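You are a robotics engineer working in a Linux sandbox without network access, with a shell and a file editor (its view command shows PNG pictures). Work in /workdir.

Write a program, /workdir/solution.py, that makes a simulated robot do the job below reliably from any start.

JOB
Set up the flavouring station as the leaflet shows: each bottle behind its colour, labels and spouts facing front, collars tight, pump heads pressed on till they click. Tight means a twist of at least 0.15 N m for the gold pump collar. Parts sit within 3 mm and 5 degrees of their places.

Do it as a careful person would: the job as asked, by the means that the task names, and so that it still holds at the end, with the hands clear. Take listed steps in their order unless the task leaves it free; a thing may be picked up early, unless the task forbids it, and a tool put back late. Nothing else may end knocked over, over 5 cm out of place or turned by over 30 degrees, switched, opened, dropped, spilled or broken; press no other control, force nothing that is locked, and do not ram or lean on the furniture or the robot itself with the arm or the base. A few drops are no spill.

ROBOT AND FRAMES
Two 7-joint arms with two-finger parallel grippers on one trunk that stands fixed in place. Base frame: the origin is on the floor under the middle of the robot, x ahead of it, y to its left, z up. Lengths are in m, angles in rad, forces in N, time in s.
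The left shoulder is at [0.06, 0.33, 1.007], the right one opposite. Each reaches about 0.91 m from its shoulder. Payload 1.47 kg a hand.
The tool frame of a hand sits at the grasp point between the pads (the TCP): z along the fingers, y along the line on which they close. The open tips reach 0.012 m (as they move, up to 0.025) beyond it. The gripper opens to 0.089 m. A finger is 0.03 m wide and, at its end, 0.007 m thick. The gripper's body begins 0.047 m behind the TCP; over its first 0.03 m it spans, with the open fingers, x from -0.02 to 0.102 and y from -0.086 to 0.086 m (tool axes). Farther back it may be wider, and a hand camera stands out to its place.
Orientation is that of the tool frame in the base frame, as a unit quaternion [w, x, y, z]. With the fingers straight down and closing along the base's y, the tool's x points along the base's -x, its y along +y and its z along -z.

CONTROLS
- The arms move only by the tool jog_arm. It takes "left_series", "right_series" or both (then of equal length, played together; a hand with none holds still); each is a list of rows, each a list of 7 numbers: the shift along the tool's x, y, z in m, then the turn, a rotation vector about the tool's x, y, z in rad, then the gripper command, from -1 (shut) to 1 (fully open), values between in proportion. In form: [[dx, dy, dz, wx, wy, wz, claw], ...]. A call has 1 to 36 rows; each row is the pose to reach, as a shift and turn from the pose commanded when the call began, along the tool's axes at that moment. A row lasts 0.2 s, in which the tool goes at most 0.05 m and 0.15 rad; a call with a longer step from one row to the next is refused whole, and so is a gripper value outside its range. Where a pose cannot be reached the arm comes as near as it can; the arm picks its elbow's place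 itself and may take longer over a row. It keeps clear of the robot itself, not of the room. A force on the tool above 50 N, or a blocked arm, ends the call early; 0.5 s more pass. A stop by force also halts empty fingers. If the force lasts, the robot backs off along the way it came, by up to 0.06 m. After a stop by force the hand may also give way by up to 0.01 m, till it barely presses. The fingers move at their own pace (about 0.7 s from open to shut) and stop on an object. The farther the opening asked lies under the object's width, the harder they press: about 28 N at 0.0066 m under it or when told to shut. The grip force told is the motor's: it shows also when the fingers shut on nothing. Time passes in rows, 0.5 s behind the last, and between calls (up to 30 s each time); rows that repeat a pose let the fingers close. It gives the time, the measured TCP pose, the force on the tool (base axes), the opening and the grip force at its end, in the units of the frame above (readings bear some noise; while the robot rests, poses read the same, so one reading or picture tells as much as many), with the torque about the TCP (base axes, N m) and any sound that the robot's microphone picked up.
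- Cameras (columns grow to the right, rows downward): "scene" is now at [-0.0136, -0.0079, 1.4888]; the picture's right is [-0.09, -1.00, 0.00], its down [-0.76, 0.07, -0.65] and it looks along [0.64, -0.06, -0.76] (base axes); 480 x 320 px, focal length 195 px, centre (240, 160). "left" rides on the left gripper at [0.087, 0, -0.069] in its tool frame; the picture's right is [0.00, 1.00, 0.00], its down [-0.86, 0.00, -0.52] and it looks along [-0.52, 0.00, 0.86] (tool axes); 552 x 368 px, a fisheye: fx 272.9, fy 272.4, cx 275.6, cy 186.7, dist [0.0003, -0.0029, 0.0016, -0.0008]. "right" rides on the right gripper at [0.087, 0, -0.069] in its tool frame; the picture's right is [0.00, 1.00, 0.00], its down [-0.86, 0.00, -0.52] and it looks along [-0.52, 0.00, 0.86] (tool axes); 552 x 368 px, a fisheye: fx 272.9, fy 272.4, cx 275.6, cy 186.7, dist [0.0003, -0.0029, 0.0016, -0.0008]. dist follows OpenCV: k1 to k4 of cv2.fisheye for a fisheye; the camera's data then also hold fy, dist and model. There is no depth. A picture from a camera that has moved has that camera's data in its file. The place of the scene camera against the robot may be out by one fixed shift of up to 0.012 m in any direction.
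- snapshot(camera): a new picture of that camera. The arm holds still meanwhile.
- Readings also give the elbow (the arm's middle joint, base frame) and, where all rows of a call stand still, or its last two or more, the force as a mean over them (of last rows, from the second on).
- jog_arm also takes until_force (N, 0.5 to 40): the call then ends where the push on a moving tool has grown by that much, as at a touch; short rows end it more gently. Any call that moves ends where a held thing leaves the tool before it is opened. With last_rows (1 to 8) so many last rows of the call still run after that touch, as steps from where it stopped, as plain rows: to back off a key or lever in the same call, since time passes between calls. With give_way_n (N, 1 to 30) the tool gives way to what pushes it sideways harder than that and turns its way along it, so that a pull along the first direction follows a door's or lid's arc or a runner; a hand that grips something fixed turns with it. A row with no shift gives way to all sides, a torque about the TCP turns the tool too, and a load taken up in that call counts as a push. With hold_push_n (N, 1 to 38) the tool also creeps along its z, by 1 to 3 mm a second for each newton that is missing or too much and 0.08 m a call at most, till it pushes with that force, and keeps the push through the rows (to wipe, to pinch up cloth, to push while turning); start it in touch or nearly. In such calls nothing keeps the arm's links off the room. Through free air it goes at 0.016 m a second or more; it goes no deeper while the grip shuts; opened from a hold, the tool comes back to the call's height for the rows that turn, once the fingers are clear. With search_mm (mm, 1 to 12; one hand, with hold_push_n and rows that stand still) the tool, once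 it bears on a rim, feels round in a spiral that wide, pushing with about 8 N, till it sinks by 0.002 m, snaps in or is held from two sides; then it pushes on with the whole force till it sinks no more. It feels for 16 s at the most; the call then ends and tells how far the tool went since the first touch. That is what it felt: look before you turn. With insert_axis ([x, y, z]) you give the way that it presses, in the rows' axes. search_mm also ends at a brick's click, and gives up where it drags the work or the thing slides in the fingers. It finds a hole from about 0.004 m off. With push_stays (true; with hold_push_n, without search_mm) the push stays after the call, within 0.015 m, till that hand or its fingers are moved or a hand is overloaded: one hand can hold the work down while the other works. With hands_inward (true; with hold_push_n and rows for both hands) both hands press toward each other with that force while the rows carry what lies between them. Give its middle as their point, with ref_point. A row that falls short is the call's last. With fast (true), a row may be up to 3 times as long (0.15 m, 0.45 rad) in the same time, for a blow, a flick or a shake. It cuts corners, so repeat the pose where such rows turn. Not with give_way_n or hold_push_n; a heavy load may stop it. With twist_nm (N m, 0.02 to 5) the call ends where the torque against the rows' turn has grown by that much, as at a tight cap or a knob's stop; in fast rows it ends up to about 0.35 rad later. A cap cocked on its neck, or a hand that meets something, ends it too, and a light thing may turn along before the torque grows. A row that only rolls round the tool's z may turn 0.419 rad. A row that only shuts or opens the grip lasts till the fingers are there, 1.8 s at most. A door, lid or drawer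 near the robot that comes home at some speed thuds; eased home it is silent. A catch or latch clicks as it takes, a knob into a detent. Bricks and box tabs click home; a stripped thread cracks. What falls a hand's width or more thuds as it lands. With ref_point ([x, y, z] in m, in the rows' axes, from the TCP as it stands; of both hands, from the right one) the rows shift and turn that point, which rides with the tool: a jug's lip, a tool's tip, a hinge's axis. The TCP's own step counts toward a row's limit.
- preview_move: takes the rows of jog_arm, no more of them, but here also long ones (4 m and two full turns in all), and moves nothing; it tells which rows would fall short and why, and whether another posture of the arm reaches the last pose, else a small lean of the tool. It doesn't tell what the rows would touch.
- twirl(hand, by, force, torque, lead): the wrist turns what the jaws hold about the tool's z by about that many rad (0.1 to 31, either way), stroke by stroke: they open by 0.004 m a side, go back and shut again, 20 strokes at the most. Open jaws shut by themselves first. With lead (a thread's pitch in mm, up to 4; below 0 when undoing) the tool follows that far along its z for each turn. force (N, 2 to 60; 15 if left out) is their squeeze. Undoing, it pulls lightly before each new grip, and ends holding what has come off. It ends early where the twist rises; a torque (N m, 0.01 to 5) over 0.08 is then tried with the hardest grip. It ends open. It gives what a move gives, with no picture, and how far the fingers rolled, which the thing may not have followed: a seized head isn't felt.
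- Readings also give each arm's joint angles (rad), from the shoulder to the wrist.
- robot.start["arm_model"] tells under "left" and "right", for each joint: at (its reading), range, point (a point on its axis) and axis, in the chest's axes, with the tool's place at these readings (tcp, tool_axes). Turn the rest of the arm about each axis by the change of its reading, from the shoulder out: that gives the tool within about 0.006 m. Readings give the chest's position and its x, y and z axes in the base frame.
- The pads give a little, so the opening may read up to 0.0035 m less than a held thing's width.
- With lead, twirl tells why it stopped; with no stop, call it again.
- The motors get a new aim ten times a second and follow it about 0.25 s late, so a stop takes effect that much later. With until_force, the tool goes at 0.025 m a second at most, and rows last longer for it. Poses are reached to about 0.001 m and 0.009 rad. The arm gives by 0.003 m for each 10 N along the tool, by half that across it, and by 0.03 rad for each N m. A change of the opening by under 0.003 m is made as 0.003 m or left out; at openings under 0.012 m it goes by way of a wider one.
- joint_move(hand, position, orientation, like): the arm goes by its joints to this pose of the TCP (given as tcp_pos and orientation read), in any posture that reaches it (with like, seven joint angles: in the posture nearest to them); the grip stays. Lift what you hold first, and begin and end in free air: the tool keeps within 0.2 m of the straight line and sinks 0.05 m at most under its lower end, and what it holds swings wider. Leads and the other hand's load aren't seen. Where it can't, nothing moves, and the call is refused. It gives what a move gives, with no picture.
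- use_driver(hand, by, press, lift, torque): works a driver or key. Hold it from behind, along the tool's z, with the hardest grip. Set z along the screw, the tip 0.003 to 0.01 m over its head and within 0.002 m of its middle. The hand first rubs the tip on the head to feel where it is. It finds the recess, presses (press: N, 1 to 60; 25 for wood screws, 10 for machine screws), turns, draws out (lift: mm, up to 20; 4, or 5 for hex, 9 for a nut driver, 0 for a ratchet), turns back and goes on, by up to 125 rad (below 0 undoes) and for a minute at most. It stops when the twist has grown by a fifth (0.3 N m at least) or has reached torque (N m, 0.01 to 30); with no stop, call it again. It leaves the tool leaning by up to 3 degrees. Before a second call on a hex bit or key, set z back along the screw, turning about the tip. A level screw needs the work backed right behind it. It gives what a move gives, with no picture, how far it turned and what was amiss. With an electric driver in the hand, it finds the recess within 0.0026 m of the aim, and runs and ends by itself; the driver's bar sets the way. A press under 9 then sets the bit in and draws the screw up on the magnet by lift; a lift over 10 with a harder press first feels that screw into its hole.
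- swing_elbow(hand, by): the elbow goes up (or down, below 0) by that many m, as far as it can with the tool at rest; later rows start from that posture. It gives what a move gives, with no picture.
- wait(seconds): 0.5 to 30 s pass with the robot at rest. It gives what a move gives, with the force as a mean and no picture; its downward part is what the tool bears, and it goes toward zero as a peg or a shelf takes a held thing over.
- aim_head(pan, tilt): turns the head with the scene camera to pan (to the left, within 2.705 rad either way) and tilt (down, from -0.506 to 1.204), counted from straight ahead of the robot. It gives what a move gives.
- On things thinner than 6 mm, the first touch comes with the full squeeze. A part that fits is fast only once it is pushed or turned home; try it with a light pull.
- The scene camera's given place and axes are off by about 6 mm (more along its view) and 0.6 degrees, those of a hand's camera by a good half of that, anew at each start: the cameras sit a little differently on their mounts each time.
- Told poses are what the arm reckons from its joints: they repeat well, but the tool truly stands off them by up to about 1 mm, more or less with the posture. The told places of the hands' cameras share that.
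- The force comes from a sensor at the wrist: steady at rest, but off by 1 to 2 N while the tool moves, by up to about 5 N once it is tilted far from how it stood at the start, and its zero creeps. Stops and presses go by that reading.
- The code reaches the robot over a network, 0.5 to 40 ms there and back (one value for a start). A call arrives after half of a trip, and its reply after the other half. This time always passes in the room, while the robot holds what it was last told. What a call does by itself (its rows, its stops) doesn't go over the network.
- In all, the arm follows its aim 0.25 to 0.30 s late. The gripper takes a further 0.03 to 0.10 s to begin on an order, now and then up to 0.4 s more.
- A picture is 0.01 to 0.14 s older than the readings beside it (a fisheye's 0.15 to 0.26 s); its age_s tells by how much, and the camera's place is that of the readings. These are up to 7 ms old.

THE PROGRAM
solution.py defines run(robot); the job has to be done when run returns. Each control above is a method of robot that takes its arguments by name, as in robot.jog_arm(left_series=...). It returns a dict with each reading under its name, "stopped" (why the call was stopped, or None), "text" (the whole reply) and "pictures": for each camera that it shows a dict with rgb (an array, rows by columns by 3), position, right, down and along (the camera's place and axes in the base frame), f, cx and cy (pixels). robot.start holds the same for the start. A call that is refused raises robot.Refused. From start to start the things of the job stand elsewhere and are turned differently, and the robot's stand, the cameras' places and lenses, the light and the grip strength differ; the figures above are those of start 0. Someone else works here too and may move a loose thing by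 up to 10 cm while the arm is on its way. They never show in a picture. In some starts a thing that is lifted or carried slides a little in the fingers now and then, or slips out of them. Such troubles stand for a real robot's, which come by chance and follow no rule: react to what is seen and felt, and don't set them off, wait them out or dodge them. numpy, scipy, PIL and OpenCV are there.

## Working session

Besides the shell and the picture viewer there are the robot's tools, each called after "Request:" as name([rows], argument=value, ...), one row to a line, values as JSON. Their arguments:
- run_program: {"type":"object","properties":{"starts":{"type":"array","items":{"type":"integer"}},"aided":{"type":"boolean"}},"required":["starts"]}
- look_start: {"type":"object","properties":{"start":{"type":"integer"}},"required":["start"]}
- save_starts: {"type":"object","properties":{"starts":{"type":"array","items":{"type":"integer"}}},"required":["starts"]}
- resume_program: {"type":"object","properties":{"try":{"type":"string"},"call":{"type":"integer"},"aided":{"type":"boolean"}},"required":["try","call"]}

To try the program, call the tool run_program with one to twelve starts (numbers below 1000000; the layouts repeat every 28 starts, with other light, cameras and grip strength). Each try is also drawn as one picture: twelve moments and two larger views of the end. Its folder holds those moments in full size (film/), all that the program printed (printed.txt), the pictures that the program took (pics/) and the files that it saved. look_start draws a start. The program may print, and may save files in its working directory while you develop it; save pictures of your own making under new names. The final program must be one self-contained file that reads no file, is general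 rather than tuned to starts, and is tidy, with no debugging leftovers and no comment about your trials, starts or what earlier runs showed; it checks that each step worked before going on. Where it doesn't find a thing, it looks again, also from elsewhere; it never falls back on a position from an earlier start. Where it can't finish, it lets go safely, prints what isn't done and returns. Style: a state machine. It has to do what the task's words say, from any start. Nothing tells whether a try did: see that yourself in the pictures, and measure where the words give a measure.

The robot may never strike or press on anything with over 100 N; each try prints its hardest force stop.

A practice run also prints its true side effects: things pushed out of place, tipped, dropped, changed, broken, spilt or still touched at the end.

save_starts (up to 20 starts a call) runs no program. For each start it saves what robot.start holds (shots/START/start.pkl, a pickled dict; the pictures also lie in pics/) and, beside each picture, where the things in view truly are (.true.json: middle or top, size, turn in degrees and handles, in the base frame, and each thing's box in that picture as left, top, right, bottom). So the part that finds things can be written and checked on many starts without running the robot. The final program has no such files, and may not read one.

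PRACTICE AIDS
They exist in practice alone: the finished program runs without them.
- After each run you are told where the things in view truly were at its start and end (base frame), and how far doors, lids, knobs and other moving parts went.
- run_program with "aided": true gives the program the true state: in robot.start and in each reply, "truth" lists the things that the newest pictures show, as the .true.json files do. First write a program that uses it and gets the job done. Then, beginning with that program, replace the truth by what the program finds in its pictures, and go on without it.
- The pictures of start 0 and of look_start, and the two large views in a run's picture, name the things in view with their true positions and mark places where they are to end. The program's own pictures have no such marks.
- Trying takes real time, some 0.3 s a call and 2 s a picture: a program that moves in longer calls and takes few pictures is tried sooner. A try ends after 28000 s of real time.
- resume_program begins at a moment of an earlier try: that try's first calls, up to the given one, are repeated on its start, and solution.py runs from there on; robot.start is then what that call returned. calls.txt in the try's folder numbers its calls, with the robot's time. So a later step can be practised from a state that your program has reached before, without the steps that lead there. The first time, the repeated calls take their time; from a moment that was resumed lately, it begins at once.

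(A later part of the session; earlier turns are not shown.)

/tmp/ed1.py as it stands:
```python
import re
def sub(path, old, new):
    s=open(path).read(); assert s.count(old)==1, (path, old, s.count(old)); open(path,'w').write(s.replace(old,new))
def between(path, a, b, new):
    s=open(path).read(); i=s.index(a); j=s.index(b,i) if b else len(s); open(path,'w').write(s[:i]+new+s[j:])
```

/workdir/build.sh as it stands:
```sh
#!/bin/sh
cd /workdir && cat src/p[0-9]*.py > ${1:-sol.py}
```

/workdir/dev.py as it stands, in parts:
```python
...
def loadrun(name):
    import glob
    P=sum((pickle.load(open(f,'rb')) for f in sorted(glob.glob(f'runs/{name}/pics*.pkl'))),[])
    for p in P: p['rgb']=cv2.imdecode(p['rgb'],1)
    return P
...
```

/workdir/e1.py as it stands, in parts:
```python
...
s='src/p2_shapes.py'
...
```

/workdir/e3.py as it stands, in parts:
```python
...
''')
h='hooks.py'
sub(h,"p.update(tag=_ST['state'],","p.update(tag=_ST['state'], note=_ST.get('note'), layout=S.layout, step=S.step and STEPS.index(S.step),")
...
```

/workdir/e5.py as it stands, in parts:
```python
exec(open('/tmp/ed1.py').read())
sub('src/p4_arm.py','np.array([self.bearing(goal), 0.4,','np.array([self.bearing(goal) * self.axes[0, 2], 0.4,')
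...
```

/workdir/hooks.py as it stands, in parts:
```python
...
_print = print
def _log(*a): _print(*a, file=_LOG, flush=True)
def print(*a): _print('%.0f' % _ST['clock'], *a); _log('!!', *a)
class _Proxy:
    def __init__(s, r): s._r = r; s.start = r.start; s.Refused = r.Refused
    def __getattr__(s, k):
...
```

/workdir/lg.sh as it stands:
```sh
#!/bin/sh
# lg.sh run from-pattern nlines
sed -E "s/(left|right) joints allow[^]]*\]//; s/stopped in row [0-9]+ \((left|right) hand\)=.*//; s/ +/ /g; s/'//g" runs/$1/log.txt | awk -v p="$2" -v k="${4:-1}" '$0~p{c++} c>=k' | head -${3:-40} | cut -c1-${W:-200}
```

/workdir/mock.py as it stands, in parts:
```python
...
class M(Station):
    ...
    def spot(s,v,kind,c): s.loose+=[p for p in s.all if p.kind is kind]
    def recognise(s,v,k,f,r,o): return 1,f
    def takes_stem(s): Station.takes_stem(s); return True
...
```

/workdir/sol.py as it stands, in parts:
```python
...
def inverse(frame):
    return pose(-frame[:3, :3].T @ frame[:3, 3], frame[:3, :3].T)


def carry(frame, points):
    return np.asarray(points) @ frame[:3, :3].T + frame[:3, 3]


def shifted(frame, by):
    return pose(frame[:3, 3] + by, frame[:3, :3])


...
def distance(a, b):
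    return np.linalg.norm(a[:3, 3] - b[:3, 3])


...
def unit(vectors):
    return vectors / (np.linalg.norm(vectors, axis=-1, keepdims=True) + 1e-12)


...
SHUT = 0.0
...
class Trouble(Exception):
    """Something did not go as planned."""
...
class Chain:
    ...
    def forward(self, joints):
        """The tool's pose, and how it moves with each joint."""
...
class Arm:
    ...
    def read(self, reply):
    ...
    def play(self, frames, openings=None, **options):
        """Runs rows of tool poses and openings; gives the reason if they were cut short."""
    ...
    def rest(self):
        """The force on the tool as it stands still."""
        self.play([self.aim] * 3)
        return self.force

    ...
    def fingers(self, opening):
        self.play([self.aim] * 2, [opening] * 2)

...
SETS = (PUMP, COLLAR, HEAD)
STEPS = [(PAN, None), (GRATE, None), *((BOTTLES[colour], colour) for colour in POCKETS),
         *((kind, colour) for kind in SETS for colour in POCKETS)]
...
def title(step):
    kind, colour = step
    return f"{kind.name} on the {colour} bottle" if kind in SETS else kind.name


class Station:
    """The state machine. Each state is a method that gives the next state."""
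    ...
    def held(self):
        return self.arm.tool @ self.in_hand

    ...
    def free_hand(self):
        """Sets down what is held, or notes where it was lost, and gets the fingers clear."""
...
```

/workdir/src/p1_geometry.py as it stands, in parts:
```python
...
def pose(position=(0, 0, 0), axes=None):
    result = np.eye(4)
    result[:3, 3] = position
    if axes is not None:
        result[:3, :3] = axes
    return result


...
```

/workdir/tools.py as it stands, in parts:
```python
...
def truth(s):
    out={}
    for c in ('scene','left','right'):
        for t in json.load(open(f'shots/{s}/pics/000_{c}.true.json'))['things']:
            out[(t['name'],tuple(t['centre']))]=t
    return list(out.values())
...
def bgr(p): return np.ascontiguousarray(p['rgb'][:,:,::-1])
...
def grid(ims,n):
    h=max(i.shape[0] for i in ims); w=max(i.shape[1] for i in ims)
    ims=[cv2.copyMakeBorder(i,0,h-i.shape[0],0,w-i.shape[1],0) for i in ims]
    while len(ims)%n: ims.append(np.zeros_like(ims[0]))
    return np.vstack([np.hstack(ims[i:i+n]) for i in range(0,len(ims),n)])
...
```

```bash
cd /workdir; export OMP_NUM_THREADS=1; sed -i 's/^    def recognise(s,v,k,f,r,o): return 1,f/&\n    def holds_twist(s,a,i): return True/' mock.py; mkdir -p /tmp/old; cat v/src_run018/p*.py > /tmp/old/sol.py; cp mock.py dev.py tools.py /tmp/old/; ln -sfn /workdir/shots /tmp/old/shots; (cd /tmp/old; python3 mock.py 25 7 > /tmp/m1.txt 2>&1 &) ; python3 mock.py 25 7 | cut -c1-220; sleep 2; cat /tmp/m1.txt | cut -c1-220; python3 -c "
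from dev import *
for st in (25,7,13,16):
  for t in truth(st):
    if any(w in t['name'] for w in ('grate','pan','tray','stand')): print(st,t)"; ls runs | grep 017
```

```text
25 [0.64 0.01] gt 17 done 18 calls 784 hops 301 elbow out 0.16 r21 r45 l20 l20 l20 l25 r25 r20 r20 r20 l15 l20/100 l15 l20/100 l15 l20/100 l20 r20/100 l15 l15 l15 l25
   grate close_in J4 [ 0.41 -0.39  0.86] [-0.16 -0.4  -0.02  2.97 -0.01  0.15  0.  ]
   grate close_in J4 [ 0.41 -0.39  0.84] [-0.14 -0.27 -0.03  3.1  -0.02 -0.31  0.01]
   grate close_in J4 [ 0.42 -0.38  0.83] [-0.13  0.09 -0.02  3.13 -0.01 -0.9   0.01]
   grate close_in J4 [ 0.42 -0.37  0.82] [-0.12  0.57 -0.    3.05  0.   -1.49  0.  ]
7 [0.74 0.01] gt 17 done 18 calls 964 hops 343 elbow out 0.21 r21 r25 l20 l30 l35 l50 r45 r35 r30 r25 l25 l30/90 l30 l30/40 l35 r35/45 l45 r30/90 l25 l30 l40 l45
25 [0.64 0.01] gt 17 done 18 calls 784 hops 301 elbow out 0.16 r21 r45 l20 l20 l20 l25 r25 r20 r20 r20 l15 l20/100 l15 l20/100 l15 l20/100 l20 r20/100 l15 l15 l15 l25
   grate close_in J4 [ 0.41 -0.39  0.86] [-0.16 -0.4  -0.02  2.97 -0.01  0.15  0.  ]
   grate close_in J4 [ 0.41 -0.39  0.84] [-0.14 -0.27 -0.03  3.1  -0.02 -0.31  0.01]
   grate close_in J4 [ 0.42 -0.38  0.83] [-0.13  0.09 -0.02  3.13 -0.01 -0.9   0.01]
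   grate close_in J4 [ 0.42 -0.37  0.82] [-0.12  0.57 -0.    3.05  0.   -1.49  0.  ]
25 {'name': 'oak syrup stand', 'centre': [0.64, 0.005, 0.773], 'size': [0.276, 0.144, 0.046], 'yaw': -90.0, 'tilt': 0, 'foot_top_z': [0.75, 0.796], 'box': [270, 188, 439, 275]}
25 {'name': 'black drip pan', 'centre': [0.555, -0.3, 0.762], 'size': [0.25, 0.052, 0.016], 'yaw': -90.0, 'tilt': 0, 'foot_top_z': [0.754, 0.77], 'box': [92, 166, 243, 202]}
25 {'name': 'steel drip grate', 'centre': [0.437, -0.363, 0.769], 'size': [0.242, 0.044, 0.025], 'yaw': -82.0, 'tilt': 17, 'foot_top_z': [0.75, 0.788], 'box': [52, 77, 191, 147]}
7 {'name': 'oak syrup stand', 'centre': [0.74, 0.005, 0.773], 'size': [0.276, 0.144, 0.046], 'yaw': -90.0, 'tilt': 0, 'foot_top_z': [0.75, 0.796], 'box': [293, 230, 436, 302]}
7 {'name': 'black drip pan', 'centre': [0.655, -0.3, 0.762], 'size': [0.25, 0.052, 0.016], 'yaw': -90.0, 'tilt': 0, 'foot_top_z': [0.754, 0.77], 'box': [135, 216, 273, 247]}
7 {'name': 'steel drip grate', 'centre': [0.538, -0.224, 0.768], 'size': [0.242, 0.044, 0.025], 'yaw': 85.0, 'tilt': 17, 'foot_top_z': [0.75, 0.787], 'box': [162, 153, 322, 194]}
13 {'name': 'oak syrup stand', 'centre': [0.732, 0.056, 0.773], 'size': [0.276, 0.144, 0.046], 'yaw': -90.0, 'tilt': 0, 'foot_top_z': [0.75, 0.796], 'box': [260, 249, 384, 312]}
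13 {'name': 'black drip pan', 'centre': [0.655, -0.25, 0.762], 'size': [0.25, 0.052, 0.016], 'yaw': -90.0, 'tilt': 0, 'foot_top_z': [0.754, 0.77], 'box': [114, 233, 239, 265]}
13 {'name': 'steel drip grate', 'centre': [0.535, -0.151, 0.768], 'size': [0.242, 0.044, 0.025], 'yaw': 88.0, 'tilt': 17, 'foot_top_z': [0.75, 0.787], 'box': [145, 183, 293, 215]}
16 {'name': 'oak syrup stand', 'centre': [0.74, -0.045, 0.773], 'size': [0.276, 0.144, 0.046], 'yaw': -90.0, 'tilt': 0, 'foot_top_z': [0.75, 0.796], 'box': [244, 243, 377, 302]}
16 {'name': 'black drip pan', 'centre': [0.644, -0.375, 0.762], 'size': [0.25, 0.052, 0.016], 'yaw': -86.0, 'tilt': 0, 'foot_top_z': [0.754, 0.77], 'box': [100, 219, 213, 254]}
16 {'name': 'steel drip grate', 'centre': [0.531, -0.477, 0.768], 'size': [0.242, 0.044, 0.025], 'yaw': 91.0, 'tilt': 17, 'foot_top_z': [0.75, 0.787], 'box': [54, 179, 150, 206]}
017_start12
017_start32
017_start43
017_start56
017_start57
017_start59
017_start61
017_start63
017_start66
017_start69
017_start72
017_start82
```

```bash
cd /workdir; cp drill.py v/drill_old.py; cat > drill.py <<'E'


# ======== drop drill (development only): the whole job, with parts let fall on the way
class Drill(Station):
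    ODDS = dict(n=.6, g=.6, b=.3, p=.5, c=.35, h=.5); TIGHTEN = True
    def __init__(s, robot):
        super().__init__(robot)
        s.rng = np.random.default_rng(int(abs(robot.start['left_tcp_pos'][0] + robot.start['right_tcp_pos'][1]) * 1e4) + s.SEED)
        s.drops = [st for st, w in zip(STEPS, 'ngbbbbppppcccchhhh') if s.rng.uniform() < s.ODDS[w]]
        s.skipped, s.fuse, s.open_case = [], None, False
        for arm in s.arms: s.patch(arm)
    SEED = 0
    step = property(lambda s: next((st for st in STEPS if st not in s.done and st not in s.skipped), None))
    def patch(s, arm):
        plain = arm.hop
        def hop(goal, joints):
            if s.fuse is not None and s.holding:
                d = distance(arm.tool, goal)
                if d > s.fuse:
                    q = arm.joints + (joints - arm.joints) * max(s.fuse - 0.03, 0) / d; s.fuse = None; s.drops.remove(s.step); s.open_case = True
                    plain(arm.chain.forward(q)[0], q); way = unit(goal[:3, 3] - arm.aim[:3, 3]) * min(0.04, distance(goal, arm.aim))
                    _log('DROP', title(s.step), carry(inverse(s.stand), s.held[:3, 3]) * 1e3)
                    arm.play([shifted(arm.aim, way * k / 3) for k in (1, 2, 3, 3)], [arm.opening + 0.012] * 4); arm.rest(); arm.fingers(SHUT)
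                    raise Trouble('drill drop')
                s.fuse -= d
            plain(goal, joints)
        arm.hop = hop
    def bring(s):
        s.fuse = s.rng.uniform(0, 0.5 if s.step[0] in SETS else 0.4) if s.step in s.drops else None
        try: return Station.bring(s)
        finally: s.fuse = None
    def regrip(s): return Station.regrip(s) if s.TIGHTEN else s.release
    def tick_off(s):
        if s.open_case: print('DRILL OK', title(s.step), s.setbacks)
        s.open_case = False
        return Station.tick_off(s)
    def seek(s):
        r = Station.seek(s)
        return s.give_up if r == s.choose else r
    def give_up(s):
        if s.step is None or s.layout is None: return None
        try: s.free_hand()
        except Exception as e: print('free', e)
        print('DRILL FAILED', title(s.step), s.setbacks); i = STEPS.index(s.step)
        s.skipped += STEPS[:2] if i == 0 else [s.step] if i == 1 else STEPS[i::4]
        if s.part in s.loose: s.part.kind = copy(s.part.kind)
        s.part = s.last = s.in_hand = None; s.setbacks, s.balks, s.tried, s.open_case = 0, 0, [], False
        for a in s.arms: a.handicap = 0
        return s.choose
E
cat > mkd.sh <<'E'
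#!/bin/sh
# drill build: ./mkd.sh 'Drill.ODDS=...; Drill.SEED=1'
cd /workdir && ./build.sh && cat sol.py hooks.py drill.py > solution.py && echo "$1" >> solution.py; python3 -c "import solution"
E
cat > /tmp/e.py <<'E'
exec(open('/tmp/ed1.py').read())
sub('hooks.py',"def print(*a): _print('%.0f' % _ST['clock'], *a); _log('!!', *a)","""def print(*a):
    _log('!!', *a)
    if 'Drill' not in globals() or 'DRILL' in str(a[0]): _print('%.0f' % _ST['clock'], ' '.join(map(str, a))[:110])""")
E
python3 /tmp/e.py; ./mkd.sh; python3 -m pyflakes sol.py 2>&1 | head
```

```text
python3.13: No module named pyflakes
```

Request:
run_program(starts=[0,5,10,19], aided=true)

```text
start 0: the program ran to its end; ended at 6563 s after 4888 calls; force stops 0; side effects: none; picture: runs/019_start0/film.png
truly, at the start (base frame, m): oak syrup stand middle [0.64, -0.095, 0.773], turned -90.0 degrees; square caramel bottle middle [0.617, 0.324, 0.816], turned -90.0 degrees; square mint bottle middle [0.617, 0.248, 0.816], turned -90.0 degrees; square cherry bottle middle [0.617, 0.172, 0.816], turned -90.0 degrees; square blueberry bottle middle [0.617, 0.096, 0.816], turned -90.0 degrees; dip tube pump middle [0.625, -0.295, 0.829], turned -90.0 degrees; dip tube pump middle [0.625, -0.365, 0.829], turned -90.0 degrees; dip tube pump middle [0.625, -0.435, 0.829], turned -90.0 degrees; dip tube pump middle [0.625, -0.505, 0.829], turned -90.0 degrees; black drip pan middle [0.555, -0.4, 0.762], turned -90.0 degrees; steel drip grate middle [0.477, -0.4, 0.773], turned -90.0 degrees; gold pump collar middle [0.545, 0.324, 0.764], turned -90.0 degrees; gold pump collar middle [0.545, 0.248, 0.764], turned -90.0 degrees; gold pump collar middle [0.545, 0.172, 0.764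], turned -90.0 degrees; gold pump collar middle [0.545, 0.096, 0.764], turned -90.0 degrees; black pump head middle [0.478, 0.324, 0.765], turned -90.0 degrees
truly, at the end (base frame, m): oak syrup stand middle [0.637, -0.095, 0.773], turned -90.0 degrees; square caramel bottle middle [0.676, 0.003, 0.824], turned -90.0 degrees; square mint bottle middle [0.675, -0.062, 0.824], turned -92.0 degrees; square cherry bottle middle [0.675, -0.128, 0.824], turned -90.0 degrees; square blueberry bottle middle [0.675, -0.194, 0.824], turned -92.0 degrees; dip tube pump middle [0.471, 0.038, 0.766], turned -154.0 degrees; dip tube pump middle [0.675, -0.062, 0.849], turned -61.0 degrees; dip tube pump middle [0.597, -0.081, 0.776], turned 42.0 degrees; dip tube pump middle [0.675, -0.194, 0.849], turned -63.0 degrees; black drip pan middle [0.606, -0.095, 0.77], turned -90.0 degrees; steel drip grate middle [0.534, -0.216, 0.772], turned -94.0 degrees; gold pump collar middle [0.675, -0.062, 0.882], turned -122.0 degrees; gold pump collar middle [0.675, -0.194, 0.882], turned -133.0 degrees; gold pump collar middle [0.545, 0.173, 0.764], turned -90.0 degrees; gold pump collar middle [0.56, 0.1, 0.764], turned -81.0 degrees; black pump head middle [0.462, -0.089, 0.758], turned -42.0 degrees
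1119 DRILL FAILED grate 15
2365 DRILL FAILED pump on the orange bottle 15
3598 DRILL FAILED pump on the red bottle 5
5353 DRILL FAILED head on the green bottle 15
6556 DRILL FAILED head on the blue bottle 15
done 9 of 18 clock 6562.6

start 5: the program ran to its end; ended at 8478 s after 6925 calls; force stops 1, the hardest at 57 N; side effects: none; picture: runs/019_start5/film.png
truly, at the start (base frame, m): oak syrup stand middle [0.69, 0.105, 0.773], turned -90.0 degrees; square caramel bottle middle [0.667, 0.524, 0.816], turned -90.0 degrees; square mint bottle middle [0.667, 0.448, 0.816], turned -90.0 degrees; square cherry bottle middle [0.667, 0.372, 0.816], turned -90.0 degrees; square blueberry bottle middle [0.667, 0.296, 0.816], turned -90.0 degrees; dip tube pump middle [0.674, -0.097, 0.829], turned -90.0 degrees; dip tube pump middle [0.674, -0.167, 0.829], turned -90.0 degrees; dip tube pump middle [0.673, -0.237, 0.829], turned -90.0 degrees; dip tube pump middle [0.673, -0.307, 0.829], turned -90.0 degrees; black drip pan middle [0.604, -0.202, 0.762], turned -90.0 degrees; steel drip grate middle [0.526, -0.201, 0.773], turned -90.0 degrees; gold pump collar middle [0.595, 0.524, 0.764], turned -90.0 degrees; gold pump collar middle [0.595, 0.448, 0.764], turned -90.0 degrees; gold pump collar middle [0.595, 0.372, 0.764], turned -90.0 degrees; gold pump collar middle [0.595, 0.296, 0.764], turned -90.0 degrees; black pump head middle [0.528, 0.524, 0.765], turned -90.0 degrees
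truly, at the end (base frame, m): oak syrup stand middle [0.69, 0.105, 0.773], turned -90.0 degrees; square caramel bottle middle [0.728, 0.204, 0.824], turned -90.0 degrees; square mint bottle middle [0.728, 0.139, 0.824], turned -91.0 degrees; square cherry bottle middle [0.728, 0.072, 0.824], turned -90.0 degrees; square blueberry bottle middle [0.728, 0.006, 0.824], turned -90.0 degrees; dip tube pump middle [0.522, 0.203, 0.767], turned -85.0 degrees; dip tube pump middle [0.728, 0.138, 0.849], turned -68.0 degrees; dip tube pump middle [0.623, 0.072, 0.778], turned -82.0 degrees; dip tube pump middle [0.616, -0.293, 0.764], turned -58.0 degrees; black drip pan middle [0.572, 0.098, 0.758], turned -86.0 degrees; steel drip grate middle [0.525, -0.203, 0.773], turned -91.0 degrees; gold pump collar middle [0.728, 0.139, 0.882], turned -131.0 degrees; gold pump collar middle [0.595, 0.448, 0.764], turned -90.0 degrees; gold pump collar middle [0.595, 0.372, 0.764], turned -90.0 degrees; gold pump collar middle [0.595, 0.296, 0.764], turned -90.0 degrees; black pump head middle [0.579, 0.182, 0.772], turned -90.0 degrees
730 DRILL FAILED drip pan 11
2188 DRILL FAILED pump on the orange bottle 15
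3252 DRILL FAILED pump on the red bottle 5
5303 DRILL FAILED pump on the blue bottle 15
8467 DRILL FAILED head on the green bottle 15
done 6 of 18 clock 8477.6

start 10: the program ran to its end; ended at 5897 s after 4806 calls; force stops 1, the hardest at 62 N; side effects: none; picture: runs/019_start10/film.png
truly, at the start (base frame, m): oak syrup stand middle [0.74, 0.105, 0.773], turned -90.0 degrees; square caramel bottle middle [0.707, 0.548, 0.816], turned -90.0 degrees; square mint bottle middle [0.707, 0.472, 0.816], turned -90.0 degrees; square cherry bottle middle [0.707, 0.396, 0.816], turned -90.0 degrees; square blueberry bottle middle [0.708, 0.32, 0.816], turned -90.0 degrees; dip tube pump middle [0.725, -0.095, 0.829], turned -90.0 degrees; dip tube pump middle [0.725, -0.165, 0.829], turned -90.0 degrees; dip tube pump middle [0.725, -0.235, 0.829], turned -90.0 degrees; dip tube pump middle [0.725, -0.305, 0.829], turned -90.0 degrees; black drip pan middle [0.655, -0.2, 0.762], turned -90.0 degrees; steel drip grate middle [0.566, -0.041, 0.774], turned -104.0 degrees; gold pump collar middle [0.635, 0.547, 0.764], turned -90.0 degrees; gold pump collar middle [0.635, 0.471, 0.764], turned -90.0 degrees; gold pump collar middle [0.635, 0.395, 0.764], turned -90.0 degrees; gold pump collar middle [0.636, 0.319, 0.764], turned -90.0 degrees; black pump head middle [0.567, 0.547, 0.765], turned -90.0 degrees
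truly, at the end (base frame, m): oak syrup stand middle [0.741, 0.104, 0.773], turned -89.0 degrees; square caramel bottle middle [0.777, 0.203, 0.824], turned -89.0 degrees; square mint bottle middle [0.778, 0.136, 0.824], turned -89.0 degrees; square cherry bottle middle [0.513, 0.104, 0.774], turned -95.0 degrees; square blueberry bottle middle [0.78, 0.004, 0.824], turned -89.0 degrees; dip tube pump middle [0.615, 0.112, 0.76], turned -176.0 degrees; dip tube pump middle [0.648, 0.092, 0.76], turned -98.0 degrees; dip tube pump middle [0.78, 0.004, 0.849], turned -73.0 degrees; dip tube pump middle [0.725, -0.305, 0.829], turned -90.0 degrees; black drip pan middle [0.709, 0.102, 0.77], turned -89.0 degrees; steel drip grate middle [0.708, 0.101, 0.778], turned -89.0 degrees; gold pump collar middle [0.78, 0.004, 0.882], turned -140.0 degrees; gold pump collar middle [0.621, 0.482, 0.764], turned -73.0 degrees; gold pump collar middle [0.571, 0.447, 0.764], turned -149.0 degrees; gold pump collar middle [0.7, 0.361, 0.764], turned -91.0 degrees; black pump head middle [0.565, 0.524, 0.762], turned -155.0 degrees
657 DRILL FAILED red bottle 2
2902 DRILL FAILED pump on the orange bottle 15
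3632 DRILL FAILED pump on the green bottle 15
3977 DRILL OK collar on the blue bottle 1
5892 DRILL FAILED head on the blue bottle 15
done 7 of 18 clock 5897.3

start 19: the program ran to its end; ended at 2213 s after 1659 calls; force stops 1, the hardest at 50 N; side effects: none; picture: runs/019_start19/film.png
truly, at the start (base frame, m): oak syrup stand middle [0.74, -0.044, 0.773], turned -92.0 degrees; square caramel bottle middle [0.693, 0.406, 0.816], turned -90.0 degrees; square mint bottle middle [0.694, 0.33, 0.816], turned -90.0 degrees; square cherry bottle middle [0.694, 0.254, 0.816], turned -90.0 degrees; square blueberry bottle middle [0.694, 0.178, 0.816], turned -90.0 degrees; dip tube pump middle [0.706, -0.266, 0.829], turned -90.0 degrees; dip tube pump middle [0.706, -0.336, 0.829], turned -90.0 degrees; dip tube pump middle [0.706, -0.406, 0.829], turned -90.0 degrees; dip tube pump middle [0.706, -0.476, 0.829], turned -90.0 degrees; black drip pan middle [0.636, -0.371, 0.762], turned -90.0 degrees; steel drip grate middle [0.567, -0.346, 0.77], turned -90.0 degrees; gold pump collar middle [0.621, 0.406, 0.764], turned -90.0 degrees; gold pump collar middle [0.622, 0.33, 0.764], turned -90.0 degrees; gold pump collar middle [0.622, 0.254, 0.764], turned -90.0 degrees; gold pump collar middle [0.622, 0.178, 0.764], turned -90.0 degrees; black pump head middle [0.554, 0.405, 0.765], turned -90.0 degrees
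truly, at the end (base frame, m): oak syrup stand middle [0.74, -0.044, 0.773], turned -92.0 degrees; square caramel bottle middle [0.781, 0.054, 0.824], turned -92.0 degrees; square mint bottle middle [0.779, -0.012, 0.824], turned -92.0 degrees; square cherry bottle middle [0.698, 0.259, 0.816], turned -93.0 degrees; square blueberry bottle middle [0.775, -0.144, 0.824], turned -92.0 degrees; dip tube pump middle [0.781, 0.053, 0.849], turned -68.0 degrees; dip tube pump middle [0.779, -0.012, 0.849], turned -71.0 degrees; dip tube pump middle [0.736, -0.216, 0.76], turned 63.0 degrees; dip tube pump middle [0.705, -0.477, 0.829], turned -90.0 degrees; black drip pan middle [0.707, -0.042, 0.77], turned -92.0 degrees; steel drip grate middle [0.707, -0.041, 0.778], turned -92.0 degrees; gold pump collar middle [0.781, 0.054, 0.882], turned -130.0 degrees; gold pump collar middle [0.779, -0.012, 0.882], turned -119.0 degrees; gold pump collar middle [0.622, 0.254, 0.764], turned -90.0 degrees; gold pump collar middle [0.622, 0.178, 0.764], turned -90.0 degrees; black pump head middle [0.76, 0.054, 0.926], turned -91.0 degrees
840 DRILL FAILED red bottle 1
1356 DRILL FAILED pump on the blue bottle 15
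1873 DRILL OK collar on the green bottle 1
2153 DRILL OK head on the orange bottle 3
done 11 of 18 clock 2212.8
```

```bash
cd /workdir; cat > dl.sh <<'E'
#!/bin/sh
# digest of a drill log
grep -E '^(DROP|!!|  inspected|  plan|  laid)' runs/$1/log.txt | sed -E "s/ +/ /g; s/\. / /g; s/\.\]/]/g; s/the commanded pose.*//; s/ inspected \[[^]]*\] share/ I/; s/dyaw.*tilt/t/" | awk '!/^ I 0.[0-4]/' | uniq | cut -c1-${W:-150} | sed -n "${2:-1},${3:-60}p"
E
./dl.sh 019_start19 1 90
```

```text
!! tuck: the grate does not go into its place
 laid lean 0 heading -2 foot 2.1
 I 0.66 at [-138.9 -0.4 7.7] z [ -1 2 100] x [100 -2 1] [-0.2 -0.8 1.6] t 1.2/0
DROP red bottle [-54.9 295.8 28.6]
!! bring: drill drop
!! a red bottle is nowhere to be seen
!! DRILL FAILED red bottle 1
DROP pump on the blue bottle [-51.2 -98.3 134.4]
!! bring: drill drop
 I 0.86 at [ 48.9 -192.3 16.6] z [ 90 -43 7] x [ 18 23 -96] [-0.8 -0.7 2.3] t 86.0/85
 plan right w 16 yaw -24 tilt 5 -> yaw 10 tilt 88 lean 3 heading 10
!! pick_up: the fingers do not hold the pump
 I 0.86 at [ 48.6 -193.8 16.4] z [ 89 -44 7] x [ 39 70 -60] [-0.8 -0.3 2.2] t 86.1/85
 plan right w 16 yaw -27 tilt 5 -> yaw 10 tilt 88 lean 4 heading 70
!! pick_up: the fingers do not hold the pump
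 I 0.85 at [ 48.7 -194.3 16.1] z [ 89 -44 7] x [ 39 70 -60] [-0.7 -0.8 1.9] t 86.2/85
 plan right w 17 yaw -26 tilt -5 -> yaw 10 tilt 78 lean 4 heading 55
!! pick_up: the right hand was stopped: stopped in row 3 (right hand): the force on the tool passed its limit at 50 N (the readings are from after the
 I 0.84 at [ 48.7 -194.4 15.9] z [ 89 -45 7] x [ 12 8 -99] [-0.6 -0.9 1.5] t 85.9/85
 plan right w 16 yaw -27 tilt 5 -> yaw 10 tilt 88 lean 3 heading 25
!! pick_up: the fingers do not hold the pump
 I 0.84 at [ 48.1 -194.5 16.7] z [ 89 -44 6] x [ 18 23 -96] [-1.3 -0.1 3 ] t 86.6/85
 plan right w 17 yaw -26 tilt -5 -> yaw 10 tilt 78 lean 4 heading 25
!! pick_up: the right hand does not reach its goal
 I 0.87 at [ 48.2 -194.7 16.2] z [ 89 -44 7] x [ 19 23 -96] [-1.3 -0.3 1.9] t 86.1/85
 plan right w 16 yaw -25 tilt 5 -> yaw 10 tilt 88 lean 3 heading 10
!! pick_up: the fingers do not hold the pump
 I 0.88 at [ 47.6 -195.5 15.9] z [ 89 -46 7] x [ 19 22 -96] [-1.5 -0.3 1.7] t 86.1/85
 plan right w 17 yaw -27 tilt -5 -> yaw 10 tilt 78 lean 4 heading 25
!! pick_up: the right hand does not reach its goal
!! DRILL FAILED pump on the blue bottle 15
DROP collar on the green bottle [-130.7 368.5 53.6]
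!! bring: drill drop
 I 0.95 at [-130.7 367.7 15 ] z [ -2 -2 100] x [100 0 2] [-0.2 -1.4 0.9] t 1.6/0
!! DRILL OK collar on the green bottle 1
DROP head on the orange bottle [-178.4 442.9 54 ]
!! bring: drill drop
 I 0.83 at [-143.3 391.7 17.1] z [ 6 100 2] x [-99 6 15] [-0.4 -1.3 1.3] t 88.8/90
 plan left w 67 yaw 87 tilt -5 -> yaw -50 tilt 63 lean 21 heading 40
 laid lean 21 heading 40 foot 0.7
 I 0.86 at [-131.4 16.6 11 ] z [ -7 6 100] x [61 79 -1] [ 0.1 -0.9 -0.6] t 5.5/0
 plan right w 24 yaw 53 tilt 15 -> yaw 0 tilt 15 lean 0 heading 0
 laid lean 0 heading 0 foot -0.0
 I 0.86 at [-118.6 -0.1 12.6] z [ 1 -3 100] x [100 1 -1] [ 0.1 -0.6 1.2] t 2.0/0
!! DRILL OK head on the orange bottle 3
```

```bash
cd /workdir; ./dl.sh 019_start0 1 75
```

```text
DROP grate [-115.8 -112.9 52.5]
!! bring: drill drop
 I 0.80 at [-110.8 -112.4 16.3] z [ 1 -9 -100] x [-100 -2 -1] [ 0.1 0.2 -11.2] t 174.9/4
!! pick_up: no hand gets at the grate as it lies
 I 0.92 at [-110.8 -112.8 17.1] z [ 1 -9 -100] x [-100 -2 -1] [ 0 -0.2 -10.3] t 174.9/4
!! pick_up: no hand gets at the grate as it lies
 I 0.92 at [-110.7 -112.7 17.1] z [ 1 -9 -100] x [-100 -2 -1] [ 0.2 -0.1 -10.4] t 174.9/4
!! pick_up: no hand gets at the grate as it lies
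 I 0.93 at [-110.6 -112.7 16.7] z [ 1 -9 -100] x [-100 -2 -1] [ 0.2 -0.1 -10.7] t 174.9/4
!! pick_up: no hand gets at the grate as it lies
 I 0.84 at [-110.9 -112.3 17.5] z [ 1 -9 -100] x [-100 -2 -1] [ 0 0.3 -10 ] t 174.6/4
!! pick_up: no hand gets at the grate as it lies
 I 0.92 at [-110.9 -112.9 17 ] z [ 1 -9 -100] x [-100 -2 -1] [ 0 -0.3 -10.4] t 175.0/4
!! pick_up: no hand gets at the grate as it lies
 I 0.90 at [-110.8 -112.7 17.1] z [ 0 -9 -100] x [-100 -2 -0] [ 0.1 -0.1 -10.4] t 175.0/4
!! pick_up: no hand gets at the grate as it lies
!! DRILL FAILED grate 15
DROP pump on the orange bottle [-116.4 57.2 60.9]
!! bring: drill drop
 I 0.69 at [-186.2 175.8 27.2] z [-43 89 14] x [85 35 39] [ 0.5 -1.7 3.5] t 81.7/80
 plan right w 17 yaw 117 tilt -25 -> yaw 30 tilt 58 lean 1 heading -90
!! insert: the pump catches 41 mm above its place
 laid lean 82 heading 86 foot 5.7
 I 0.74 at [-186.4 175.7 26.3] z [-42 89 16] x [73 23 64] [-0.2 -1 2.1] t 81.1/80
 plan left w 17 yaw -64 tilt 55 -> yaw 80 tilt -25 lean 1 heading 125
!! pick_up: the fingers do not hold the pump
 I 0.71 at [-187.5 177.2 27 ] z [-42 90 15] x [86 33 39] [-0.5 -1.6 3 ] t 81.3/80
 plan right w 16 yaw 116 tilt -25 -> yaw 30 tilt 55 lean 1 heading -90
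!! pick_up: the fingers do not hold the pump
 I 0.72 at [-187.9 176.9 27 ] z [-42 89 15] x [90 39 19] [-0.5 -1.7 2.9] t 81.3/80
 plan left w 16 yaw -64 tilt 55 -> yaw 90 tilt -25 lean 1 heading 165
!! pick_up: the fingers do not hold the pump
 I 0.52 at [-93.7 192.6 26.3] z [43 89 14] x [ 86 -35 -37] [49.6 13.6 3 ] t 82.1/80
 I 0.74 at [-188.9 176.9 26.7] z [-42 89 15] x [90 39 19] [-0.7 -1.8 2.9] t 81.5/80
 plan right w 16 yaw 116 tilt 5 -> yaw 30 tilt 85 lean 1 heading -75
!! pick_up: the fingers do not hold the pump
 I 0.76 at [-189.5 177.5 26.6] z [-43 89 14] x [85 35 39] [ 0.4 -0.9 2.9] t 81.7/80
 plan left w 17 yaw -63 tilt 25 -> yaw -130 tilt -50 lean 7 heading -70
!! insert: the pump catches 43 mm above its place
 laid lean 82 heading 67 foot 5.0
 I 0.68 at [-190.1 177.2 26.5] z [-44 88 14] x [84 36 40] [ 0.3 -1 2.9] t 81.8/80
 plan left w 16 yaw -62 tilt 25 -> yaw 80 tilt -50 lean 7 heading 140
!! pick_up: the fingers do not hold the pump
!! DRILL FAILED pump on the orange bottle 15
DROP pump on the red bottle [-45.6 -31.8 137.9]
!! bring: drill drop
 plan left w 16 yaw -124 tilt -25 -> yaw -30 tilt 78 lean 1 heading 90
!! pick_up: the fingers met something on the way to the pump
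 plan left w 16 yaw -76 tilt -25 -> yaw -30 tilt 72 lean 0 heading 60
!! pick_up: the fingers met something on the way to the pump
!! a pump is nowhere to be seen
!! DRILL FAILED pump on the red bottle 5
DROP head on the green bottle [-137.8 278.3 61.1]
!! bring: drill drop
 I 0.60 at [-187.7 186.5 17.9] z [ 22 -87 43] x [ 5 -43 -90] [-34.9 -77.7 -1.3] t 64.2/0
 I 0.86 at [-133.9 276.4 38.2] z [ 6 -19 98] x [100 7 -4] [-0.6 1.5 1.1] t 11.3/0
 plan left w 67 yaw -86 tilt -15 -> yaw -50 tilt 0 lean 4 heading 40
 laid lean 4 heading 40 foot 13.1
 I 0.83 at [-120.7 6.9 23 ] z [-0 11 99] x [75 66 -8] [-0.1 -0.4 1.5] t 6.6/4
 plan left w 67 yaw -49 tilt 5 -> yaw -50 tilt 0 lean 0 heading 40
 laid lean 0 heading 40 foot 13.7
 I 0.84 at [-152.2 42.8 13.9] z [-15 99 1] x [98 15 15] [-0.3 -0.7 2.8] t 89.7/90
 plan left w 67 yaw -82 tilt 5 -> yaw -120 tilt -40 lean 45 heading -30
 laid lean 45 heading -30 foot 15.1
 I 0.80 at [-115.9 35.8 13.3] z [ 2 1 -100] x [98 22 2] [ 0.1 -0.3 1.9] t 178.9/180
 plan left w 67 yaw -77 tilt -15 -> yaw -50 tilt 63 lean 103 heading 40
 laid lean 103 heading 40 foot 11.3
 I 0.90 at [-153.7 43.4 12.8] z [ 1 -0 100] x [60 80 -1] [0.2 0.2 1.8] t 0.8/0
 plan right w 24 yaw 53 tilt 5 -> yaw 90 tilt 7 lean 2 heading 90
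 laid lean 2 heading 90 foot 2.0
 I 0.56 at [ 29.7 -71.3 97.4] z [-73 -43 53] x [-56 82 -10] [180.5 -90.5 88.5] t 58.1/0
 I 0.58 at [ -16 -112.9 14.4] z [ 57 -12 81] x [-16 -99 -4] [126.1 -94.1 4.2] t 36.0/0
 I 0.52 at [-84.1 192 31.5] z [-87 -44 -21] x [ 17 15 -98] [ 52.4 187.3 40.9] t 102.4/0
 I 0.51 at [-181.4 183.3 49.7] z [-90 -38 -22] x [-39 46 80] [-33.2 172.4 22 ] t 102.9/0
 I 0.52 at [ -12.3 -117 13.2] z [ 24 19 -95] x [-10 -97 -22] [128.6 -98.5 6.8] t 162.2/0
```

```bash
cd /workdir; ./dl.sh 019_start5 1 400 | grep -v '^ I 0.5' | cut -c1-125 | head -120
```

```text
DROP drip pan [-107.2 -1.5 48.1]
!! bring: drill drop
 I 0.93 at [-119.6 -3.4 6.1] z [-10 -1 100] x [99 7 10] [ 0.3 0.2 -2 ] t 5.6/0
 plan left w 3 yaw -86 tilt 15 -> yaw -80 tilt 15 lean 0 heading 10
!! pick_up: the fingers met something on the way to the drip pan
 I 0.92 at [-119.3 -3.3 6 ] z [-10 -1 100] x [99 7 10] [ 0.6 0.3 -2.1] t 5.6/0
 plan right w 3 yaw 94 tilt 25 -> yaw 90 tilt 25 lean 0 heading -0
!! pick_up: the fingers met something on the way to the drip pan
 I 0.92 at [-119.2 -3 6.3] z [-10 -1 99] x [99 7 10] [ 0.7 0.7 -1.8] t 5.9/0
 plan left w 3 yaw -86 tilt 45 -> yaw -80 tilt 42 lean 3 heading 10
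!! pick_up: the fingers met something on the way to the drip pan
 I 0.92 at [-119 -3.3 5.7] z [-10 -1 100] x [99 7 10] [-0.1 0.3 -2.4] t 5.5/0
 plan right w 3 yaw 94 tilt -5 -> yaw 90 tilt -2 lean 3 heading 0
!! pick_up: the fingers met something on the way to the drip pan
 I 0.89 at [-118.2 -2.7 5.5] z [ -9 -1 100] x [99 7 9] [ 0.7 -0 -2.5] t 5.1/0
 plan left w 3 yaw -86 tilt -15 -> yaw -80 tilt -12 lean 2 heading 10
!! pick_up: the fingers met something on the way to the drip pan
!! a drip pan is nowhere to be seen
!! DRILL FAILED drip pan 11
DROP pump on the orange bottle [-106.4 98.2 86.4]
!! bring: drill drop
 I 0.81 at [-221.2 89.8 13.2] z [-99 -7 -11] x [-11 -10 99] [1.1 0.6 2 ] t 96.4/95
 plan left w 17 yaw 4 tilt 45 -> yaw -110 tilt -50 lean 1 heading -110
!! insert: the pump catches 42 mm above its place
 laid lean 97 heading 114 foot 1.4
 I 0.85 at [-220.8 89.2 13 ] z [-99 -8 -12] x [-11 -10 99] [0.4 0.9 2.2] t 96.7/96
 plan left w 17 yaw -175 tilt -25 -> yaw -10 tilt 72 lean 1 heading 170
!! insert: the pump catches 43 mm above its place
 laid lean 97 heading -165 foot 1.4
 I 0.80 at [-220.6 89.3 12.9] z [-99 -10 -11] x [-12 16 98] [0.5 1.1 1.5] t 96.2/96
 plan left w 16 yaw -173 tilt -25 -> yaw -10 tilt 70 lean 1 heading -175
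!! pick_up: the fingers do not hold the pump
 I 0.74 at [-220 89.9 12.9] z [-99 -9 -14] x [-13 -10 99] [ 1 -0.1 3 ] t 97.8/96
 plan right w 16 yaw 6 tilt 45 -> yaw -130 tilt -50 lean 3 heading -130
!! pick_up: the fingers do not hold the pump
 I 0.80 at [-220.4 90.3 12.9] z [-99 -9 -12] x [-11 -10 99] [0.8 0.5 2.3] t 97.0/96
 plan left w 17 yaw 6 tilt 45 -> yaw -110 tilt -50 lean 2 heading -110
!! insert: the pump catches 42 mm above its place
 laid lean 97 heading 116 foot 1.3
 I 0.79 at [-220.3 90.7 13.9] z [-99 -11 -12] x [-11 -10 99] [0.7 1 3.4] t 97.1/96
 plan right w 16 yaw -173 tilt -25 -> yaw 50 tilt 72 lean 0 heading -130
!! pick_up: the fingers do not hold the pump
 I 0.85 at [-220 91.3 13.2] z [-99 -12 -12] x [-11 -10 99] [1 0.8 2.7] t 97.1/96
 plan left w 17 yaw -173 tilt -25 -> yaw -10 tilt 72 lean 0 heading 170
!! insert: the pump catches 43 mm above its place
 laid lean 97 heading -162 foot 1.6
!! DRILL FAILED pump on the orange bottle 15
DROP pump on the red bottle [-138.9 -34.6 60 ]
!! bring: drill drop
 plan left w 17 yaw -43 tilt -15 -> yaw -20 tilt 58 lean 91 heading 85
!! pick_up: the fingers do not hold the pump
 plan left w 17 yaw -73 tilt -25 -> yaw -20 tilt 72 lean 0 heading 55
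!! pick_up: the fingers do not hold the pump
!! a pump is nowhere to be seen
!! DRILL FAILED pump on the red bottle 5
DROP pump on the blue bottle [ -32.4 -358.3 63.9]
!! bring: drill drop
 I 0.80 at [-115 -430.1 21.5] z [-79 -60 9] x [ 32 -28 90] [0.7 1.3 2.5] t 84.7/85
 plan right w 16 yaw -142 tilt -25 -> yaw 30 tilt 60 lean 0 heading 180
!! pick_up: the fingers do not hold the pump
 I 0.86 at [-115.8 -431.6 20.6] z [-80 -60 9] x [15 -5 99] [0.1 0.3 1.7] t 84.8/85
 plan right w 17 yaw -142 tilt -25 -> yaw 30 tilt 60 lean 0 heading -165
!! insert: the pump catches 41 mm above its place
 laid lean 85 heading -173 foot 5.7
 I 0.84 at [-115.2 -431.7 21 ] z [-79 -61 8] x [ 49 -54 69] [0.3 1 2.5] t 85.2/85
 plan right w 17 yaw 38 tilt 55 -> yaw 160 tilt -30 lean 0 heading 115
!! pick_up: the fingers do not hold the pump
 I 0.82 at [-115.1 -431.3 20.8] z [-79 -61 9] x [ 43 -44 79] [0.3 0.4 2.1] t 85.0/85
 plan right w 16 yaw 38 tilt 45 -> yaw 150 tilt -40 lean 0 heading 105
!! pick_up: the fingers do not hold the pump
 I 0.90 at [-115.6 -430.6 20.5] z [-80 -60 9] x [ 42 -45 79] [0.3 0.3 1.7] t 84.8/85
 plan right w 16 yaw -142 tilt 5 -> yaw 30 tilt 88 lean 2 heading 165
!! pick_up: the fingers do not hold the pump
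 I 0.88 at [-115.8 -430.5 20.7] z [-80 -60 10] x [ 43 -44 79] [0.1 0.5 1.5] t 84.5/85
 plan right w 16 yaw -142 tilt -25 -> yaw 30 tilt 60 lean 1 heading 165
!! pick_up: the fingers do not hold the pump
 I 0.89 at [-116 -429.8 21.6] z [-80 -60 8] x [ 31 -30 90] [0.1 1.1 3.5] t 85.7/85
 plan right w 17 yaw -143 tilt -25 -> yaw 30 tilt 60 lean 1 heading 180
!! insert: the pump catches 43 mm above its place
 laid lean 86 heading -173 foot 7.2
!! DRILL FAILED pump on the blue bottle 15
DROP head on the green bottle [-140.7 33.6 59.2]
!! bring: drill drop
 plan left w 24 yaw 2 tilt -25 -> yaw -120 tilt 40 lean 19 heading 60
!! pick_up: the fingers do not hold the head
 plan right w 22 yaw 20 tilt 55 -> yaw 40 tilt 63 lean 90 heading 79
!! pick_up: the right hand was stopped: stopped in row 3 (right hand): the force on the tool passed its limit at 57 N (the re
 I 0.61 at [ 29.2 -69 89 ] z [ -3 -100 7] x [29 6 96] [ 133.9 -146.9 46.9] t 86.1/90
 plan right w 24 yaw -93 tilt -25 -> yaw 120 tilt 50 lean 11 heading -60
!! pick_up: the fingers met something on the way to the head
 plan left w 24 yaw 92 tilt -5 -> yaw 0 tilt 60 lean 14 heading 0
!! pick_up: the fingers met something on the way to the head
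 plan left w 24 yaw 6 tilt 65 -> yaw -50 tilt -23 lean 10 heading -50
!! pick_up: the fingers do not hold the head
 I 0.65 at [-121 75.1 57.2] z [-99 -10 -14] x [-14 3 99] [-7.2 -2.2 14.4] t 98.0/90
 plan left w 24 yaw 6 tilt 35 -> yaw 40 tilt -38 lean 25 heading 40
!! pick_up: the fingers do not hold the head
 plan left w 24 yaw 7 tilt 65 -> yaw -50 tilt -23 lean 9 heading -50
!! pick_up: the fingers do not hold the head
!! DRILL FAILED head on the green bottle 15
```

```bash
cd /workdir; for r in 019_start19 019_start0 019_start5 019_start10; do echo $r; grep -B1 -E '^!! pick_up: the fingers do not hold the pump' runs/$r/log.txt | grep -o 'op [0-9.-]*' | tr '\n' ' '; echo; done; W=170 ./lg.sh 019_start5 'plan left w 16' 22 1
```

```text
019_start19
op 25.8 op 25.8 op 25.8 op 25.8 
019_start0
op 25.3 op 26.0 op 26.5 op 26.0 op 26.5 
019_start5
op 26.2 op 26.2 op 26.2 op 0.0 op 0.0 op 26.2 op 25.1 op 25.8 op 25.8 op 26.2 
019_start10
op 26.4 op 26.8 
 plan left w 16 yaw -173 tilt -25 -> yaw -10 tilt 70 lean 1 heading -175
 #1153 1500.5 join l n=0 [456.6 138.4 988.1] F [ 0. 0.9 -0.4] T -0.15 -0.06 -0.04 op 88.9 J [ 0.4 -0.3 0.1 2.5 -0.1 0.7 0.2] 
 #1154 1504.2 join l n=0 [472.4 195. 988.1] F [-0.1 0.9 -0.3] T -0.14 -0.06 -0.03 op 88.9 J [ 0.3 -0.4 0.1 2.5 -0.3 0.7 -2.4] 
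 #1155 1505.5 join l n=0 [472.1 194.6 912.1] F [ 0.1 0.7 -0.4] T -0.10 -0.04 -0.03 op 88.9 J [ 0.3 -0.2 0. 2.6 -0.5 0.4 -2.3] 
 #1156 1506.8 join l n=0 [471.7 195.1 835.8] F [-0.3 0.8 0. ] T -0.14 -0.07 -0.03 op 88.9 J [ 0.2 -0. 0.1 2.6 -0.9 0.2 -1.9] 
 #1157 1508.2 jog_ l n=2 [471.7 195.2 835.9] F [-0.2 0.8 -0.2] T -0.12 -0.06 -0.02 op 29.6 J [ 0.2 -0. 0.1 2.6 -0.9 0.2 -1.9] 
 #1158 1509.4 jog_ l n=3 [472.5 195. 815.8] F [ 0. 0.8 -0.4] T -0.13 -0.06 -0.03 op 29.6 J [ 0.2 0. 0.1 2.6 -1.1 0.2 -1.8] 
 #1159 1512.2 jog_ l n=11 {until_force: 5} [472.1 194.3 782.8] F [ 0.1 0.8 -0.2] T -0.12 -0.03 -0.03 op 29.6 J [ 0.2 0.2 0. 2.5 -1.4 0.1 -1.4] 
 #1160 1514.1 jog_ l n=9 {until_force: 5} [472.2 194.5 778.7] F [0.1 1.1 0.4] T -0.17 -0.04 -0.04 op 29.6 J [ 0.2 0.2 0. 2.5 -1.4 0.1 -1.4] stopped in row 
 #1161 1515.0 jog_ l n=2 [472.2 194.5 778.7] F [0.3 1.3 0.5] T -0.18 -0.05 -0.03 op 29.6 J [ 0.2 0.2 0. 2.5 -1.4 0.1 -1.4] 
 #1162 1516.2 jog_ l n=3 [471.6 195.2 779.1] F [ 0.2 1.3 -0.4] T -0.18 -0.03 -0.05 op 29.6 J [ 0.2 0.2 0. 2.5 -1.4 0.1 -1.4] 
 #1163 1517.4 jog_ l n=2 [471.6 195.1 779.2] F [0.2 0.8 0.3] T -0.17 -0.03 -0.04 op 26.2 J [ 0.2 0.2 0. 2.5 -1.4 0.1 -1.4] 
!! pick_up: the fingers do not hold the pump
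RECOVER (pump, orange)
 #1164 1518.6 jog_ l n=2 [471.6 195.1 779.2] F [ 0.1 1.1 -0.3] T -0.17 -0.04 -0.04 op 30.0 J [ 0.2 0.2 0. 2.5 -1.4 0.1 -1.4] 
 #1165 1520.2 jog_ l n=5 [471.3 195.4 829.2] F [ 0. 1.1 -0.5] T -0.16 -0.06 -0.06 op 30.0 J [ 0.2 -0. 0.1 2.6 -0.9 0.2 -1.9] 
CHECK_STAND (pump, orange)
 #1166 1521.5 join l n=0 [471.9 195.2 911.4] F [-0.1 0.8 -0.4] T -0.13 -0.05 -0.04 op 30.0 J [ 0.3 -0.2 0. 2.6 -0.5 0.4 -2.3] 
 #1167 1522.5 join l n=0 [471.2 195.1 994.2] F [ 0. 1. -0.2] T -0.14 -0.04 -0.04 op 30.0 J [ 0.3 -0.4 0.1 2.5 -0.3 0.7 -2.5] 
 #1168 1524.5 join l n=0 [545.1 159. 994.3] F [ 0.3 0.8 -0.5] T -0.16 -0.05 -0.05 op 30.0 J [ 0.3 -0.1 0. 2.3 0. 0.6 -1.4] 
 #1169 1526.9 join l n=0 [619.4 122.9 994. ] F [0.2 1.1 0.2] T -0.15 -0.04 -0.07 op 30.0 J [ 0.3 0.1 0.1 2.2 -0. 0.3 0. ] 
 #1170 1527.8 join l n=0 [618.7 123.1 954.4] F [0. 0.8 0. ] T -0.13 -0.06 -0.06 op 30.0 J [ 0.3 0.1 0.1 2.2 -0. 0.2 0. ] 
```

```bash
cd /workdir; cat > s9.py <<'E'
# show inspect pictures nearest to a given stand-frame point: s9.py run step x y [n]
from dev import *
import sys
def pics(run,step,x,y):
    P=loadrun(run); R=[]
    for i,p in enumerate(P[:-1]):
        if p['tag']=='look_twice' and p['step']==step and P[i+1]['tag']=='look_twice' and np.allclose(p['note'],P[i+1]['note']) and p['note'][2]>p['stand'][2,3]+0.001:
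            if np.linalg.norm(carry(inverse(p['stand']),p['note'])[:2]*1e3-(x,y))<30: R.append(i)
    return P,R
if __name__=='__main__':
    out=[]
    for a in sys.argv[1:]:
        run,step,x,y=a.split(','); P,R=pics('019_start'+run,int(step),float(x),float(y)); print(a,R)
        if R: out+=[bgr(P[R[0]]),bgr(P[R[0]+1])]
    cv2.imwrite('v/a.png',grid(out,2))
E
python3 s9.py 5,6,-221,90 0,6,-186,176 19,9,49,-192
```

```text
5,6,-221,90 [115, 452, 468, 483, 492, 504, 519]
0,6,-186,176 [204, 206, 224, 233, 235, 246, 248, 259, 261, 272, 280, 282]
19,9,49,-192 [103, 108, 113, 118, 123, 128, 133]
```

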